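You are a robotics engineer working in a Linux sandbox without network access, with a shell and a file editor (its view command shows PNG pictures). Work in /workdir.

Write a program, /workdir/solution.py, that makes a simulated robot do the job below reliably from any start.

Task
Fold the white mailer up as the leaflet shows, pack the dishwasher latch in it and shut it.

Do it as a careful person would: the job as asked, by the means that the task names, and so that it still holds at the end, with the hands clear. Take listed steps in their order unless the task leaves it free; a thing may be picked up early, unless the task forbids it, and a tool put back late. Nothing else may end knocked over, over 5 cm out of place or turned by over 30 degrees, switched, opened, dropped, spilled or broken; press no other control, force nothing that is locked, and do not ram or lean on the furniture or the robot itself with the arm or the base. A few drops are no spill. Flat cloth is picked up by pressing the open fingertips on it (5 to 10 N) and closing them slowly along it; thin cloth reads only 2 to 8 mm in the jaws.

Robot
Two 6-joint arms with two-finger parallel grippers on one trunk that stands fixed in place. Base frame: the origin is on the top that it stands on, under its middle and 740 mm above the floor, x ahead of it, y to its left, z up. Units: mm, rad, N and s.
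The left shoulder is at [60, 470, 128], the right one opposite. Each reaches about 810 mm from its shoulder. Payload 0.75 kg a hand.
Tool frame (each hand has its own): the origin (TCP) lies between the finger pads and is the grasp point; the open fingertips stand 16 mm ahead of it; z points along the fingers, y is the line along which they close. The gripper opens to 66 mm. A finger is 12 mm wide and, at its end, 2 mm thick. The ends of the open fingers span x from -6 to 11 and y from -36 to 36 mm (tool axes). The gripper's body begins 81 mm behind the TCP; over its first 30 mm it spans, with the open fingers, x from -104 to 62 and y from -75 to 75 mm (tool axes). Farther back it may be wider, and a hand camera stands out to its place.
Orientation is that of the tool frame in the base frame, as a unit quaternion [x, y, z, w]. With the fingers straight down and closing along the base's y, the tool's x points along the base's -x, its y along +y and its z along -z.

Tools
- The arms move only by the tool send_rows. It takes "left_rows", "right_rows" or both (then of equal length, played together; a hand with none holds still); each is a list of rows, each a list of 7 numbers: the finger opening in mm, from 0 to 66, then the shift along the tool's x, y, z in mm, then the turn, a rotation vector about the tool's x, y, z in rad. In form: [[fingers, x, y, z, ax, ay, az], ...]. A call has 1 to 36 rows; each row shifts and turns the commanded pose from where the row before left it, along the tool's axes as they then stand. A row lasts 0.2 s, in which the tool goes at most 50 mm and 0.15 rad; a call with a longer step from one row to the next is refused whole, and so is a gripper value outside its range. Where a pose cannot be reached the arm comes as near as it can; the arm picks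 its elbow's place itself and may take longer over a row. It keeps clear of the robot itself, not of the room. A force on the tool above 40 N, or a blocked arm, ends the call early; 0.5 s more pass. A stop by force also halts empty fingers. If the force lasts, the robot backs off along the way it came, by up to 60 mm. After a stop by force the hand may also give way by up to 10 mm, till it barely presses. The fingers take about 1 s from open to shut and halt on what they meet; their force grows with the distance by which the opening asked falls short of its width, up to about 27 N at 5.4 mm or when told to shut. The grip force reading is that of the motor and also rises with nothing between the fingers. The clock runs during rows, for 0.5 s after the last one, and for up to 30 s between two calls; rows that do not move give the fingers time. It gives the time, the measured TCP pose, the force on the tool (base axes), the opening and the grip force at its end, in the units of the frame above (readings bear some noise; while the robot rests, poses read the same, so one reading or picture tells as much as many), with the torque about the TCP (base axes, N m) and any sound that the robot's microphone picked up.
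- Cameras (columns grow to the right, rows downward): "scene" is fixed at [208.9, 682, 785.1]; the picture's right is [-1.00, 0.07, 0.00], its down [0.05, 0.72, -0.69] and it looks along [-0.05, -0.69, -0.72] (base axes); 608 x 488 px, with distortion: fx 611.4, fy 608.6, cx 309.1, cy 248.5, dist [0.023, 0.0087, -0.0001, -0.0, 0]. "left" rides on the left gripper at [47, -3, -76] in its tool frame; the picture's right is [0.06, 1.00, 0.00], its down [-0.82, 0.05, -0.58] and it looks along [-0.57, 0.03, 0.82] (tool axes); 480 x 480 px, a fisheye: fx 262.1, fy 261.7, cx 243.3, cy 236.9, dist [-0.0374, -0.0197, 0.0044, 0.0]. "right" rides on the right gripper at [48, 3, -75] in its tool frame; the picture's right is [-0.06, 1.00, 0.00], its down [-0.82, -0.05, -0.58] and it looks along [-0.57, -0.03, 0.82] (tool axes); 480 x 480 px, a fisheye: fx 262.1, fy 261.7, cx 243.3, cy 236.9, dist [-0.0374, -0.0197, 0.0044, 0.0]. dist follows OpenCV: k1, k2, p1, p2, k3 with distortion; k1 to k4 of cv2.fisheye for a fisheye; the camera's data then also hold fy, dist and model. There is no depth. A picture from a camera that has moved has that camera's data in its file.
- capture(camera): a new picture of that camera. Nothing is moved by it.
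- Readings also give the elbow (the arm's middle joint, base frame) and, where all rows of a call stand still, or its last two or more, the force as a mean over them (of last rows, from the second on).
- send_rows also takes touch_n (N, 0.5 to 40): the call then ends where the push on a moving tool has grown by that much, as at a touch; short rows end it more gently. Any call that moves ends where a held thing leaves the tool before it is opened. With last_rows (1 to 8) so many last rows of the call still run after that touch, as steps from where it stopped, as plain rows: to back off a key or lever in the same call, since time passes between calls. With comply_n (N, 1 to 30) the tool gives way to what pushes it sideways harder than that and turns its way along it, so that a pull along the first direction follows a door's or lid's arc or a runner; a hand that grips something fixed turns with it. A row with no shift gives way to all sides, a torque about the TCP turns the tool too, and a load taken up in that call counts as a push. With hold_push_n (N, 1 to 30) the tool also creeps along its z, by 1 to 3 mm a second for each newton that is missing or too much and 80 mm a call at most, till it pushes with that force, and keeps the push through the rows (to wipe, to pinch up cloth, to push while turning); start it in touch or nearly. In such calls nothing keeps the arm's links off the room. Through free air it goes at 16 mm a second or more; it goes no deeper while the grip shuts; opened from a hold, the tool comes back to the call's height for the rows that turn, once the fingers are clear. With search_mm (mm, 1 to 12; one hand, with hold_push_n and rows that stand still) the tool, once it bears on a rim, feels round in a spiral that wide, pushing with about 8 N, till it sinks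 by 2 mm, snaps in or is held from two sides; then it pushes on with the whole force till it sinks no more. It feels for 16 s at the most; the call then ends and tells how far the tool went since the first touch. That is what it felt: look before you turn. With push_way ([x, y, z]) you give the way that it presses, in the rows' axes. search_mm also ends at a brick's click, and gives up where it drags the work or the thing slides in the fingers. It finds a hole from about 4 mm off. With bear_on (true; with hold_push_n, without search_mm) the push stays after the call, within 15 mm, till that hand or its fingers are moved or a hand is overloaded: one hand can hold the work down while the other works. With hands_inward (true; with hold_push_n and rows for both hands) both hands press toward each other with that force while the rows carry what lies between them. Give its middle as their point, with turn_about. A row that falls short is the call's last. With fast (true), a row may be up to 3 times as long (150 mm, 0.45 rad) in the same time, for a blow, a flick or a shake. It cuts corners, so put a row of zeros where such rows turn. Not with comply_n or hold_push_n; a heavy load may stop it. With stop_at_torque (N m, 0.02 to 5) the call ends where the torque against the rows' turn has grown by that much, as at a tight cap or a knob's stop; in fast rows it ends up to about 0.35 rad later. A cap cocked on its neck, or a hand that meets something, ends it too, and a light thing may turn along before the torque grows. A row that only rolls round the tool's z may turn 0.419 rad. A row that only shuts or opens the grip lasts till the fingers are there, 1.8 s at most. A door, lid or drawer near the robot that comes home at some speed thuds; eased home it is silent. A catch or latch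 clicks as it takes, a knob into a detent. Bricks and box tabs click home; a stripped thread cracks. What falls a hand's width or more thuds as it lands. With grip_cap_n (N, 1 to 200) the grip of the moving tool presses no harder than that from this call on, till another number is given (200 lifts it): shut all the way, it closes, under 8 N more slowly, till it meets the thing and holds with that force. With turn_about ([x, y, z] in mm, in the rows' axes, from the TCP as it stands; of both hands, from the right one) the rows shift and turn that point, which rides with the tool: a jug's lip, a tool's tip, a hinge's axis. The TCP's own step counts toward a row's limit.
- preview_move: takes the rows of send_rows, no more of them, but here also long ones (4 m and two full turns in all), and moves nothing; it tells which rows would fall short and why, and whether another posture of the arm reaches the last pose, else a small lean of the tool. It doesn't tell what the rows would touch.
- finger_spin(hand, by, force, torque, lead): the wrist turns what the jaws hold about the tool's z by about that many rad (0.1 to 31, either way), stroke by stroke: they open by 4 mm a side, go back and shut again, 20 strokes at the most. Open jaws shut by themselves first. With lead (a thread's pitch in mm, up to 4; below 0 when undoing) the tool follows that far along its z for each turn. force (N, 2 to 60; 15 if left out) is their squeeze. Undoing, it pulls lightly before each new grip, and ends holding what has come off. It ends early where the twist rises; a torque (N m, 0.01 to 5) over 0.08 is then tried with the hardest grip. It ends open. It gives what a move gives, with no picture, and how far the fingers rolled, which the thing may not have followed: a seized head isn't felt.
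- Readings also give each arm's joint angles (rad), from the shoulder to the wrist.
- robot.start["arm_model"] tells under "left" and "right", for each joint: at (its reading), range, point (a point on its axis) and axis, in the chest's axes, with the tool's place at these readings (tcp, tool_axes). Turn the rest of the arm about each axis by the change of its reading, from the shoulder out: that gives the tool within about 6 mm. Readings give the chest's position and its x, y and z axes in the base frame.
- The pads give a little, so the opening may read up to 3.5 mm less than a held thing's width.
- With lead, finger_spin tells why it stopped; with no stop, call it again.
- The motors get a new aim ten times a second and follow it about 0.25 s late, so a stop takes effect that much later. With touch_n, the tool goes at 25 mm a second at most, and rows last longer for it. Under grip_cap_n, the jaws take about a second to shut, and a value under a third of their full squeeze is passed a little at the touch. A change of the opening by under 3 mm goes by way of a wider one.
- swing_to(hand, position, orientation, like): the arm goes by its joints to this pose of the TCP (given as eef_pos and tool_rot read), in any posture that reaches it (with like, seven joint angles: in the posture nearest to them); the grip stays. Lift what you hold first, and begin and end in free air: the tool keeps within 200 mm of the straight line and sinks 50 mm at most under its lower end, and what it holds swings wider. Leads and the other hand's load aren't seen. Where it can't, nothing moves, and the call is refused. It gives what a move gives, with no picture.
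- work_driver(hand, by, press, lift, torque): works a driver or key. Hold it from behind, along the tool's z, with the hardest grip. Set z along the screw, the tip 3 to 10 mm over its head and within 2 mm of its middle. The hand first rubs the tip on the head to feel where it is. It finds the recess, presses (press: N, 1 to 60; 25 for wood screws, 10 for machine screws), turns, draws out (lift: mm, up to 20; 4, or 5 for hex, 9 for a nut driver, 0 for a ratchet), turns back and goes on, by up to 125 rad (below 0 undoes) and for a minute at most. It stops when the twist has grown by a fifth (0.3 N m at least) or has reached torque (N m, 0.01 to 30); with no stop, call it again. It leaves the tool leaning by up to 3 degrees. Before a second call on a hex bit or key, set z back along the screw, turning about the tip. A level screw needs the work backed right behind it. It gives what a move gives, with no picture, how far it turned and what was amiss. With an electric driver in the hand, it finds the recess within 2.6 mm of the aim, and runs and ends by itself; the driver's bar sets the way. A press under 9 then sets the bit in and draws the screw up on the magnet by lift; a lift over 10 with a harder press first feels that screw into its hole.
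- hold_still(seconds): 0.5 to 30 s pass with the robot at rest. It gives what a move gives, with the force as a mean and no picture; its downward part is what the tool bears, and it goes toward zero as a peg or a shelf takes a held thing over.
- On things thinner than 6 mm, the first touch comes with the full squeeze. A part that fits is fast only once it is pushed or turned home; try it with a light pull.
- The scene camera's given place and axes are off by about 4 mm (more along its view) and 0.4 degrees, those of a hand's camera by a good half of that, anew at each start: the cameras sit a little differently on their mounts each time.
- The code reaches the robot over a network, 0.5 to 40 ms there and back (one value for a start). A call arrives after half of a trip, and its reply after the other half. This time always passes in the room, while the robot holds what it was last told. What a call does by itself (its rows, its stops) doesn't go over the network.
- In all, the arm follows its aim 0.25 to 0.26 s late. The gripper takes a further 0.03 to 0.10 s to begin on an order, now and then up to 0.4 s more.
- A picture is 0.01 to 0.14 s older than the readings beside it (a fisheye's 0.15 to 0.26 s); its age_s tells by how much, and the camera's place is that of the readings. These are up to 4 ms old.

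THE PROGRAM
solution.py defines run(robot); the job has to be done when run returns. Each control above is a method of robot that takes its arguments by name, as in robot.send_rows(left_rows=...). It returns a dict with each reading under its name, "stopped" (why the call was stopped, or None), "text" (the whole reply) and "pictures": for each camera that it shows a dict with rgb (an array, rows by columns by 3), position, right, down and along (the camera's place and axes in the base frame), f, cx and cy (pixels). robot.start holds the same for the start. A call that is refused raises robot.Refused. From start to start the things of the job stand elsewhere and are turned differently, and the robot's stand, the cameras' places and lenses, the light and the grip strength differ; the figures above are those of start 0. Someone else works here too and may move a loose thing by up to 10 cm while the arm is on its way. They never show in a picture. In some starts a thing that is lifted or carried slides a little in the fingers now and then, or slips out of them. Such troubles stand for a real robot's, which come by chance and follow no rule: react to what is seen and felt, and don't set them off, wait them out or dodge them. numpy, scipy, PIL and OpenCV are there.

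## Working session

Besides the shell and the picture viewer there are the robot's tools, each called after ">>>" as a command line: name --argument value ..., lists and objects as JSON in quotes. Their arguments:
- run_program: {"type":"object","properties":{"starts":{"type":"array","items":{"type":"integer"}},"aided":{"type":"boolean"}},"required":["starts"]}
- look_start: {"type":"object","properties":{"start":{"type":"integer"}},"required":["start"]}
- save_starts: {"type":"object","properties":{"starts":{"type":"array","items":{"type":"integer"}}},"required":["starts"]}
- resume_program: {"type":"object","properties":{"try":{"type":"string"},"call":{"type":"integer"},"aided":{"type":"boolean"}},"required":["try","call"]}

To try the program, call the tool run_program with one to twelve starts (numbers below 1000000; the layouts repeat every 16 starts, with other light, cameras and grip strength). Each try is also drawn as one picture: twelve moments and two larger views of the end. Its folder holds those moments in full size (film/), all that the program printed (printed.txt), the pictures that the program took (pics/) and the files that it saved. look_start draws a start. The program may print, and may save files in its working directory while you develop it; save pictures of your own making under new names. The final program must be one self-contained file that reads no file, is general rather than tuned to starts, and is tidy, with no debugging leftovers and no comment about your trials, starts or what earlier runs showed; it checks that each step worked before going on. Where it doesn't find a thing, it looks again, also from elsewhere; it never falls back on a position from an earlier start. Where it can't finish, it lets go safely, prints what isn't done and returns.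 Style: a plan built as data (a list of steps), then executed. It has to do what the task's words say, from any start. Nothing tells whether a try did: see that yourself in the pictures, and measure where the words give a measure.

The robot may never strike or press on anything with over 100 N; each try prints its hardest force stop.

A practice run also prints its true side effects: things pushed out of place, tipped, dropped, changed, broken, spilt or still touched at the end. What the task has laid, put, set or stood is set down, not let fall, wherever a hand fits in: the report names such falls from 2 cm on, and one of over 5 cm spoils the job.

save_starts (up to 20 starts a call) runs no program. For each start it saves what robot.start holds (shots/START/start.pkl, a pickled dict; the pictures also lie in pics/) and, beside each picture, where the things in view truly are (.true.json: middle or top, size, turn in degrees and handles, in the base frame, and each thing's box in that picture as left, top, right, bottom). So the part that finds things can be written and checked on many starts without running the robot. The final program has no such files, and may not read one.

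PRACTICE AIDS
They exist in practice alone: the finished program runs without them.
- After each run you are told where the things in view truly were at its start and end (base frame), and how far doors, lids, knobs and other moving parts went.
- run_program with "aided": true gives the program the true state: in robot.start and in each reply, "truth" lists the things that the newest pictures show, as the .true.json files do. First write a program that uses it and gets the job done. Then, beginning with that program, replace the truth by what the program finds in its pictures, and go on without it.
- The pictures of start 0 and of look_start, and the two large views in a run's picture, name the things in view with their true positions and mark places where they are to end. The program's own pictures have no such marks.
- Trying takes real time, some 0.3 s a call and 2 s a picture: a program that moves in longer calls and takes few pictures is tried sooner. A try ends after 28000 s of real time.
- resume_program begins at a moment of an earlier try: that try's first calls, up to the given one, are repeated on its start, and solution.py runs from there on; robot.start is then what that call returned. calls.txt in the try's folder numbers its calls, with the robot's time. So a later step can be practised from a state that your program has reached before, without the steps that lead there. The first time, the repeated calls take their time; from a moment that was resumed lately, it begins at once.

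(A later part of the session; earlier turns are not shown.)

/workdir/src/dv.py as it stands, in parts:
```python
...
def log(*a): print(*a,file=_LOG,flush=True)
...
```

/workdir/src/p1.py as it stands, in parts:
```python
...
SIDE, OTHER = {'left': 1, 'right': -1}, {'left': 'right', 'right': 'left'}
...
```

```bash
cd /workdir; cat > rl.sh <<'E'
#!/bin/bash
# rl.sh GLOB SIDE(+/-) [from-regex]: log with only that side's panels
o='-'; [ "$2" = - ] && o='\+'
for d in /workdir/runs/$1; do echo "=== $(basename $d)"; sed -n "/${3:-.}/,\$p" $d/log.txt | sed -E "s/ (FE$o|BE$o|W.|L|Tk|[TIO]$o)-?[0-9]+//g; s/; the commanded.*//" | cut -c1-140; done
E
chmod +x rl.sh; ./rl.sh '07[01]_*' +
```

```text
=== 070_start28
-- 10 roll the left wall over, after call 261 
     go 265 f(-1 -1 -1)g0.0 (214 -113 -24) BE+91 T+59 FE+80 O+18 F84 B77
     go 266 f(-2 -3 -0)g0.0 (214 -113 -24) BE+91 T+59 FE+80 O+18 F84 B77
     go 267 n(0 1 -1)g65.9 (214 -113 -24) BE+91 T+59 FE+80 O+18 F84 B77
     go 268 n(3 3 -1)g65.9 (214 -113 -24) BE+91 T+58 FE+88 O+84 F83 B77
     go 269 n(-0 2 -3)g40.0 (214 -113 -24) I+67 BE+89 T+64 FE+89 O+87 F83 B78
     go 270 f(1 -1 0)g0.0 (213 -112 -24) I+65 BE+89 T+67 FE+89 O+87 F83 B79
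   STOP 271 stopped in row 9 (left hand): the held thing left the tool
     go 275 n(-1 -0 -5)g27.4 (214 -113 -24) I+92 BE+89 T+66 FE+89 O+88 F83 B81
     go 276 n(-2 1 -7)g8.3 (213 -112 -25) I+112 BE+90 T+68 FE+90 O+90 F83 B82
     go 279 n(-2 2 -0)g9.0 (214 -111 -25) I+107 BE+90 T+73 FE+90 O+90 F83 B83
     go 281 n(3 1 -0)g15.1 (215 -114 -25) I+102 BE+89 T+76 FE+89 O+90 F83 B83
     go 283 n(1 2 -1)g65.9 f(-1 -0 -1)g0.0 (215 -113 -25) I+102 BE+89 T+77 FE+89 O+90 F83 B83
   FAILED 283 the left hand cannot reach (215 -113 -25) I+102 BE+89 T+77 FE+89 O+90 F83 B83
   saw 293 q0.97 err (-0.8 -1.3 0.1) BE+82/89 T+88/77 I+76/102 | true (215 -113 -25) I+102 BE+89 T+77 FE+89 O+90 F83 B83
   OVERRIDE
-- 10 roll the left wall over, after call 293 
     go 296 f(1 -0 -1)g0.0 (215 -113 -25) I+102 BE+89 T+77 FE+89 O+90 F83 B83
   heard 297 click, click
     go 297 f(0 -1 -1)g0.0 (215 -113 -25) I+96 BE+89 T+84 FE+89 O+90 F84 B84
     go 298 f(2 0 0)g0.0 (214 -114 -25) I+95 BE+89 T+84 FE+89 O+89 F84 B84
   saw 304 q0.97 err (-0.8 -2.2 -0.2) | true (214 -114 -25) I+95 BE+89 T+84 FE+89 O+89 F84 B84
-- end after call 304 (214 -114 -25) I+95 BE+89 T+84 FE+89 O+89 F84 B84
=== 071_start17
-- 10 roll the left wall over, after call 267 
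     go 271 f(-1 -1 -0)g0.0 (220 -111 -25) T+54 FE+80 O+19 BE+92 F84 B80
     go 272 f(-1 -1 2)g0.0 (220 -110 -25) T+54 FE+80 O+19 BE+92 F84 B79
     go 273 n(-2 -0 0)g65.7 (220 -110 -25) T+54 FE+80 O+18 BE+92 F84 B79
     go 274 n(1 2 -2)g66.1 (220 -110 -25) T+54 FE+90 O+90 BE+92 F83 B79
     go 275 n(-1 1 -5)g41.8 (220 -110 -25) I+52 T+74 FE+94 O+89 BE+93 F83 B81
     go 276 f(-1 1 -1)g0.0 (220 -110 -25) I+52 T+78 FE+92 O+88 BE+91 F83 B82
     go 277 n(-2 -0 -7)g28.9 (219 -112 -25) I+74 T+83 FE+89 O+88 BE+89 F83 B83
     go 278 n(-2 3 -9)g8.4 (220 -110 -26) I+109 T+71 FE+90 O+90 BE+90 F83 B83
     go 281 n(-2 4 -1)g8.7 (220 -110 -26) I+107 T+73 FE+90 O+90 BE+90 F83 B83
     go 283 n(2 4 1)g15.6 (221 -112 -26) I+103 T+76 FE+90 O+90 BE+90 F83 B83
     go 285 n(-1 0 -1)g66.1 f(-1 1 -1)g0.0 (221 -112 -26) I+103 T+76 FE+90 O+90 BE+90 F83 B83
     go 286 n(1 1 -0)g66.1 (221 -112 -26) I+103 T+76 FE+90 O+90 BE+90 F83 B83
   saw 292 q0.97 err (-6.6 -0.7 -0.1) FE+82/90 BE+82/90 I+84/103 | true (221 -112 -26) I+103 T+76 FE+90 O+90 BE+90 F83 B83
     go 295 f(-0 1 0)g0.0 (221 -112 -26) I+103 T+76 FE+90 O+90 BE+90 F83 B83
   heard 296 click, click
     go 296 f(-0 -0 2)g0.0 (221 -112 -26) I+95 T+85 FE+89 O+90 BE+89 F84 B84
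     go 297 f(1 1 -1)g0.0 (221 -113 -26) I+94 T+85 FE+89 O+89 BE+89 F84 B84
   saw 303 q0.97 err (-7.4 -0.4 -0.1) FE+82/89 BE+82/89 I+84/94 | true (221 -113 -26) I+94 T+85 FE+89 O+89 BE+89 F84 B84
-- end after call 303 (221 -113 -26) I+94 T+85 FE+89 O+89 BE+89 F84 B84
```

```bash
cd /workdir; ls; wc -l src/*; cat mk.sh
```

```text
__pycache__
clr.py
coll.py
core.py
d.sh
dev.py
dry.py
dry2.py
fit0.py
gather.py
geo.py
job.py
kin.py
l.sh
lf.sh
lg.sh
lk.py
ll.sh
mk.sh
model.py
mont.py
pics
rl.sh
runs
shots
solution.py
src
stages.py
start0
t1.py
t10.py
t11.py
t12.py
t13.py
t14.py
t15.py
t16.py
t17.py
t18.py
t2.py
t3.py
t4.py
t5.py
t6.py
t7.sh
t8.py
t9.py
tmp
vt.py
   95 src/dv.py
  347 src/p1.py
  300 src/p2.py
  174 src/p2b.py
  669 src/p3.py
 1585 total
#!/bin/bash
# mk.sh final | mk.sh TRUTH(0/1) STOP_AT [RESUME state file, @ = start number]
cd /workdir
cat src/p1.py src/p2.py src/p2b.py src/p3.py > solution.py
[ "$1" = final ] && exit
r=None; [ -n "$3" ] && r="'/workdir/$3'" && python3 -c "
import pickle,glob
print('resume at',[(f.split('/')[-2],pickle.load(open(f,'rb'))['call']) for f in sorted(glob.glob($r.replace('@','*')))])"
echo "TRUTH=$1; STOP_AT=${2:-99}; RESUME=$r" >> solution.py; cat src/dv.py >> solution.py
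```

```bash
cd /workdir; cat src/p1*.py
```

```text
"""Fold the white mailer, pack the dishwasher latch in it and shut it.

Lengths are mm, forces N and angles degrees (joint angles rad). The hand cameras find the
mailer, calibrate the arms on it and check every step. PLAN, at the end, lists the steps.
"""
import re
from collections import namedtuple
from contextlib import suppress

import cv2
import numpy as np
from scipy.optimize import least_squares
from scipy.spatial.distance import cdist
from scipy.spatial.transform import Rotation


class Failed(Exception):
    """A step did not do what it should."""


def require(condition, trouble):
    if not condition:
        raise Failed(trouble)


# ---------------------------------------------------------------- geometry

def heading(deg):
    return np.array([np.cos(np.radians(deg)), np.sin(np.radians(deg))])


def rot(vector):
    return cv2.Rodrigues(np.asarray(vector, float))[0]


def rotvec(matrix):
    return Rotation.from_matrix(matrix).as_rotvec()


def Rx(deg):
    return rot([np.radians(deg), 0, 0])


def Ry(deg):
    return rot([0, np.radians(deg), 0])


def Rz(deg):
    return rot([0, 0, np.radians(deg)])


def tool(tilt, azimuth, roll):
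    """Fingers leaning by tilt from straight down toward azimuth; at roll 0 they close level."""
    return Rz(azimuth) @ Ry(180 - tilt) @ Rz(roll)


# ---------------------------------------------------------------- arms

SIDE, OTHER = {'left': 1, 'right': -1}, {'left': 'right', 'right': 'left'}
UPPER_ARM, FOREARM, HAND, ELBOW_BEND = 305.9, 300.0, 200.0, 0.1961
LIMITS = np.array([[-3.05, 3.05], [-1.81, 1.22], [0.04, 3.10], [-3.05, 3.05], [-1.83, 2.19], [-3.05, 3.05]])
JOINT_GIVE = np.radians([0.14, 0.14, 0.25, 0.6, 0.6, 1.0])  # per N m
TIP = np.array([2.5, 0, 16])  # between the fingertips, in tool axes
OPEN = 66
ASIDE = (0.45, -0.05, 1.45)  # shoulder and elbow joints that hold the hand high and out of the way
POLE = np.array([(-0.27 * z, 0, z) for z in range(0, 500, 25)])  # the robot's trunk


def shoulder(hand):
    return np.array([60., 470 * SIDE[hand], 128])


def chain(hand, q):
    """TCP, tool axes, and a point on each joint's axis with that axis."""
    s = -SIDE[hand]
    base = shoulder(hand)
    R0 = rot([0, 0, s * q[0]])
    elbow = base + R0 @ rot([0, q[1] + ELBOW_BEND, 0])[:, 2] * UPPER_ARM
    R2 = R0 @ rot([0, q[1] + q[2], 0])
    wrist = elbow + R2[:, 2] * FOREARM
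    R3 = R2 @ rot([0, 0, s * q[3]])
    R5 = R3 @ rot([0, q[4], 0]) @ rot([0, 0, s * q[5]])
    points = np.array([base, base, elbow, wrist, wrist, wrist])
    axes = np.array([[0, 0, s], R0[:, 1], R0[:, 1], s * R2[:, 2], R3[:, 1], s * R5[:, 2]])
    return wrist + R5[:, 2] * HAND, R5, points, axes


def forward(hand, q):
    return chain(hand, q)[:2]


def inverse(hand, p, R):
    """The postures that put the TCP at p with the axes R."""
    s = -SIDE[hand]
    w = p - R[:, 2] * HAND - shoulder(hand)
    cosine = (w @ w - UPPER_ARM ** 2 - FOREARM ** 2) / (2 * UPPER_ARM * FOREARM)
    if abs(cosine) > 1:
        return []
    bend, azimuth = np.arccos(cosine), np.arctan2(w[1], w[0])
    lean = np.arctan2(np.hypot(w[0], w[1]), w[2]) - np.arctan2(FOREARM * np.sin(bend), UPPER_ARM + FOREARM * cosine)
    W = (rot([0, 0, azimuth]) @ rot([0, lean + bend, 0])).T @ R
    postures = [np.array([s * azimuth, lean - ELBOW_BEND, bend + ELBOW_BEND, s * np.arctan2(k * W[1, 2], k * W[0, 2]),
                          k * np.arccos(np.clip(W[2, 2], -1, 1)), s * np.arctan2(k * W[2, 1], -k * W[2, 0])])
                for k in (1, -1)]
    return [q for q in postures if leeway(q) >= 0]


def leeway(q):
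    return min((q - LIMITS[:, 0]).min(), (LIMITS[:, 1] - q).min())


def nearest(postures, q):
    return min(postures, key=lambda other: abs(other - q).sum())


def slack(hand, q):
    """How far each joint sags under the arm's weight, and how far it sticks by friction."""
    _, R, points, axes = chain(hand, q)
    masses = [(0.8, points[1:3].mean(0), 1), (0.8, points[2:4].mean(0), 3), (0.9, points[3] + R @ [-10, 0, 70], 5)]
    load = np.zeros(6)
    for mass, centre, last in masses:
        arm = centre - points
        load += (np.arange(6) <= last) * mass * 9.8e-3 * (axes[:, 1] * arm[:, 0] - axes[:, 0] * arm[:, 1])
    sag = np.array([0, 0.11, -0.4, 0, 0, 0]) + [0, 0.135, 0.265, 0.75, 0.5, 0] * load
    return np.radians(sag), np.radians([0.28, 0.16 + 0.072 * abs(load[1]), 0.48, 0.17, 0.13, 0.25])


def hull(hand, q, gap):
    """Centres and radii of balls that enclose the hand and the forearm."""
    p, R, points, _ = chain(hand, q)
    half = [(2, gap / 2 + 2, 10, 8), (2, gap / 2 + 8, -15, 17), (2, gap / 2 + 16, -48, 27), (-5, 45, -88, 35)]
    balls = np.array(half + [(x, -y, z, r) for x, y, z, r in half]
                     + [(-75, 0, -110, 48), (47, 0, -88, 30), (0, 0, -130, 42)])
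    return np.vstack([p + balls[:, :3] @ R.T, np.linspace(points[2], points[3], 6)]), np.r_[balls[:, 3], [45] * 6]


def legs(hand, start, end):
    """The swing between two postures, cut into legs that stay near a straight line."""
    track = np.array([forward(hand, q)[0] for q in np.linspace(start, end, 9)])
    bulge = np.linalg.norm(track - np.linspace(track[0], track[-1], 9), axis=1).max()
    if bulge < 170 and track[:, 2].min() > track[[0, -1], 2].min() - 40:
        return [end]
    middle = start + 0.45 * (end - start)
    return legs(hand, start, middle) + legs(hand, middle, end)


class Pose:
    """The tool point `at` lies at p, the tool has the axes R and pushes with `push`."""

    def __init__(self, p, R, gap=0, push=(0, 0, 0), at=TIP):
        self.p, self.R, self.gap = np.array(p, float), R, gap
        self.push, self.at = np.array(push, float), np.array(at, float)

    @property
    def tcp(self):
        return self.p - self.R @ self.at

    def but(self, **changes):
        return Pose(**{**vars(self), **changes})

    def shifted(self, x=0, y=0, z=0):
        return self.but(p=self.p + [x, y, z])

    def pressing(self, force):
        return self.but(push=(0, 0, -force))

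    def turned(self, R):
        return Pose(R @ self.p, R @ self.R, self.gap, R @ self.push, self.at)

    def mirrored(self):
        S = np.diag([1., -1, 1])
        return Pose(S @ self.p, S @ self.R @ S, self.gap, S @ self.push, S @ self.at)

    def toward(self, goal, share):
        start = self.tcp + self.R @ goal.at
        return Pose(start + (goal.p - start) * share, self.R @ rot(rotvec(self.R.T @ goal.R) * share),
                    self.gap + (goal.gap - self.gap) * share, self.push + (goal.push - self.push) * share, goal.at)


def finger(R, direction, gap):
    """The tip of that finger which lies toward the direction, in tool axes."""
    return TIP + [0, np.sign(R[:, 1] @ direction) * gap / 2, 0]


class Arm:
    """Turns wanted poses into commands that allow for sag, friction, load and the joints' offsets."""

    def __init__(self, hand, reply):
        self.hand = hand
        self.offsets = np.zeros(6)  # true minus read joint angles
        self.mount = np.zeros(6)  # true minus given place and turn of the camera
        self.read(reply)
        self.grip = OPEN if self.gap > 60 else max(0., self.gap)
        self.stay()

    def read(self, reply):
        q = np.delete(reply[self.hand + '_joint angles'], 2)
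        R = Rotation.from_quat(reply[self.hand + '_tool_rot']).as_matrix()
        same = nearest(inverse(self.hand, np.array(reply[self.hand + '_eef_pos']), R) or [q], q)
        self.q = (q + same) / 2 if abs(same - q).max() < 0.004 else q
        self.gap = reply[self.hand + '_finger_gap']

    def stay(self):
        """Aim at where the arm is; gives the joint command that keeps it there."""
        p, R = forward(self.hand, self.q + self.offsets)
        return self.aim(Pose(p + R @ TIP, R, self.grip), self.q, np.zeros(6))

    def aim(self, pose, q, drag, wind=0):
        sag, stick = slack(self.hand, q)
        joints = q - sag + stick * drag + wind
        self.pose, self.wanted, self.drag, self.wind = pose, q, drag, wind
        self.command = forward(self.hand, joints)
        return joints

    def row(self, pose):
        postures = inverse(self.hand, pose.tcp, pose.R)
        require(postures, f'the {self.hand} hand cannot reach')
        q = nearest(postures, self.wanted) - self.offsets
        require(abs(q - self.wanted).max() < 1, f'the {self.hand} wrist is at its limit')
        _, _, points, axes = chain(self.hand, q)
        wind = np.cross(axes, pose.p - points) @ pose.push / 1000 * JOINT_GIVE
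        drag = np.clip(self.drag + (q + wind - self.wanted - self.wind) / np.radians(0.08), -1, 1)
        p, R = self.command
        self.aim(pose, q, drag, wind)
        if abs(pose.gap - self.grip) > 3.1 or pose.gap in (0, OPEN):  # smaller changes would open the jaws first
            self.grip = float(np.clip(pose.gap, 0, OPEN))
        return [self.grip, *(R.T @ (self.command[0] - p)).tolist(), *rotvec(R.T @ self.command[1]).tolist()]

    def posture(self, path):
        """The posture for the path's first pose from which the rest is followed best, or None."""
        def merit(q):
            worst, twist = leeway(q), abs(q[3])
            for a, b in zip(path, path[1:]):
                for pose in (a.toward(b, share) for share in (0.25, 0.5, 0.75, 1)):
                    q, before = nearest(inverse(self.hand, pose.tcp, pose.R) or [q + 9], q), q
                    if abs(q - before).max() > 1.3:
                        return -1
                    worst = min(worst, leeway(q))
            return min(worst, 0.25) - 0.01 * twist
        return max(inverse(self.hand, path[0].tcp, path[0].R), key=merit, default=None)

    def miss(self):
        """Where the tool point is, less where it should be."""
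        p, R = forward(self.hand, self.q + self.offsets)
        return p + R @ self.pose.at - self.pose.p


class Arms:
    """Both arms, moved through poses in the base frame."""

    def __init__(self, robot):
        self.robot = robot
        self.arm = {hand: Arm(hand, robot.start) for hand in SIDE}
        self.clicks = 0

    def call(self, control, **arguments):
        try:
            reply = getattr(self.robot, control)(**arguments)
        except self.robot.Refused as refusal:
            raise Failed(f'{control} was refused: {refusal}')
        for arm in self.arm.values():
            arm.read(reply)
        self.clicks += str(reply.get('heard')).count('click')
        return reply

    def wait(self, seconds):
        self.call('hold_still', seconds=seconds)

    def limit_grip(self, hand, force):
        self.call('send_rows', grip_cap_n=force, **{hand + '_rows': [[self.arm[hand].grip, 0, 0, 0, 0, 0, 0]]})

    def move(self, speed=120, **paths):
        """Each hand follows its list of poses in straight legs, in step with the other."""
        steps = {hand: [] for hand in paths}
        last = {hand: self.arm[hand].pose for hand in paths}
        for i in range(max(map(len, paths.values()))):
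            legs = {hand: (last[hand], path[min(i, len(path) - 1)]) for hand, path in paths.items()}
            need = max(max(np.linalg.norm(b.tcp - a.tcp) / (0.2 * speed), abs(b.gap - a.gap) / 14,
                           np.linalg.norm(rotvec(a.R.T @ b.R)) / min(0.11, 0.002 * speed),
                           np.linalg.norm(b.push - a.push) / 4) for a, b in legs.values())
            count = max(1, int(np.ceil(need - 1e-6)))
            for hand, (a, b) in legs.items():
                steps[hand] += [a.toward(b, (k + 1) / count) for k in range(count)]
                last[hand] = b
        total = len(next(iter(steps.values())))
        for i in range(0, total, 36):
            idle = {hand: [arm.pose] for hand, arm in self.arm.items() if hand not in paths}
            rows = {hand + '_rows': [self.arm[hand].row(pose) for pose in poses[i:i + 36]]
                    for hand, poses in steps.items()}
            reply = self.call('send_rows', **rows)
            stop, short = reply['stopped'], re.search(r'out of reach.*short by ([\d.]+) mm', reply['text'])
            if stop or short:
                # A flap that brushes both fingers counts as a held thing, so that stop is no failure.
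                require(not stop or 'left the tool' in stop, f'the move was stopped: {stop}')
                require(not short or float(short[1]) < 8, 'a pose is out of reach')
                self.settle()
                if idle:
                    self.move(**idle)
                row = re.search(r'row (\d+)', stop or short[0])
                done = i + max(1, int(row[1]) - bool(stop) if row else 1)
                if done < total:
                    self.move(speed, **{hand: poses[done:] for hand, poses in steps.items()})
                return

    def settle(self):
        """After a stop the robot's commanded poses are unknown: set them anew, where the hands are."""
        for hand, arm in self.arm.items():
            self.send_joints(hand, arm.stay())

    def swing(self, hand, path, obstacles):
        """By the joints to the path's first pose, in a posture that suits the rest of it."""
        arm, goal = self.arm[hand], path[0]
        q = arm.posture(path)
        require(q is not None, f'the {hand} hand cannot reach')
        q = q - arm.offsets
        route = self.route(hand, q, obstacles)
        stations = [arm.q] + [station for a, b in zip(route, route[1:]) for station in legs(hand, a, b)]
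        for station in stations[1:-1]:
            self.send_joints(hand, station - slack(hand, station)[0])
        self.send_joints(hand, arm.aim(goal.but(gap=arm.pose.gap), q, np.sign(q - stations[-2])))
        if goal.gap != arm.pose.gap:
            self.move(**{hand: [goal]})

    def route(self, hand, goal, obstacles):
        """The postures on the clearest way to the goal: straight, or by way of the arm drawn up or aside."""
        arm, other = self.arm[hand], self.arm[OTHER[hand]]
        centres, radii = hull(other.hand, other.q + other.offsets, other.gap)
        centres, radii = np.vstack([centres, POLE, obstacles]), np.r_[radii, [25] * len(POLE), [4] * len(obstacles)]

        def clearance(route):
            balls = [hull(hand, q + arm.offsets, arm.gap) for a, b in zip(route, route[1:])
                     for q in np.linspace(a, b, 12)[1:]][:-1]
            return min(min((cdist(own, centres) - size[:, None] - radii).min(), (own[:, 2] - size).min())
                       for own, size in balls)

        def detours(q):
            return [[], [np.maximum(q - [0, 0.22, 0, 0, 0, 0], LIMITS[:, 0])], [np.r_[ASIDE, q[3:]]]]

        routes = [[arm.q, *first, *second, goal] for first in detours(arm.q) for second in detours(goal)]
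        if clearance(routes[0]) > 20:
            return routes[0]
        return max(routes, key=lambda route: min(clearance(route), 20) - 2 * len(route))

    def send_joints(self, hand, joints):
        p, R = forward(hand, joints)
        self.call('swing_to', hand=hand, position=p.tolist(), orientation=Rotation.from_matrix(R).as_quat().tolist(),
                  like=np.insert(joints, 2, 0).tolist())
```

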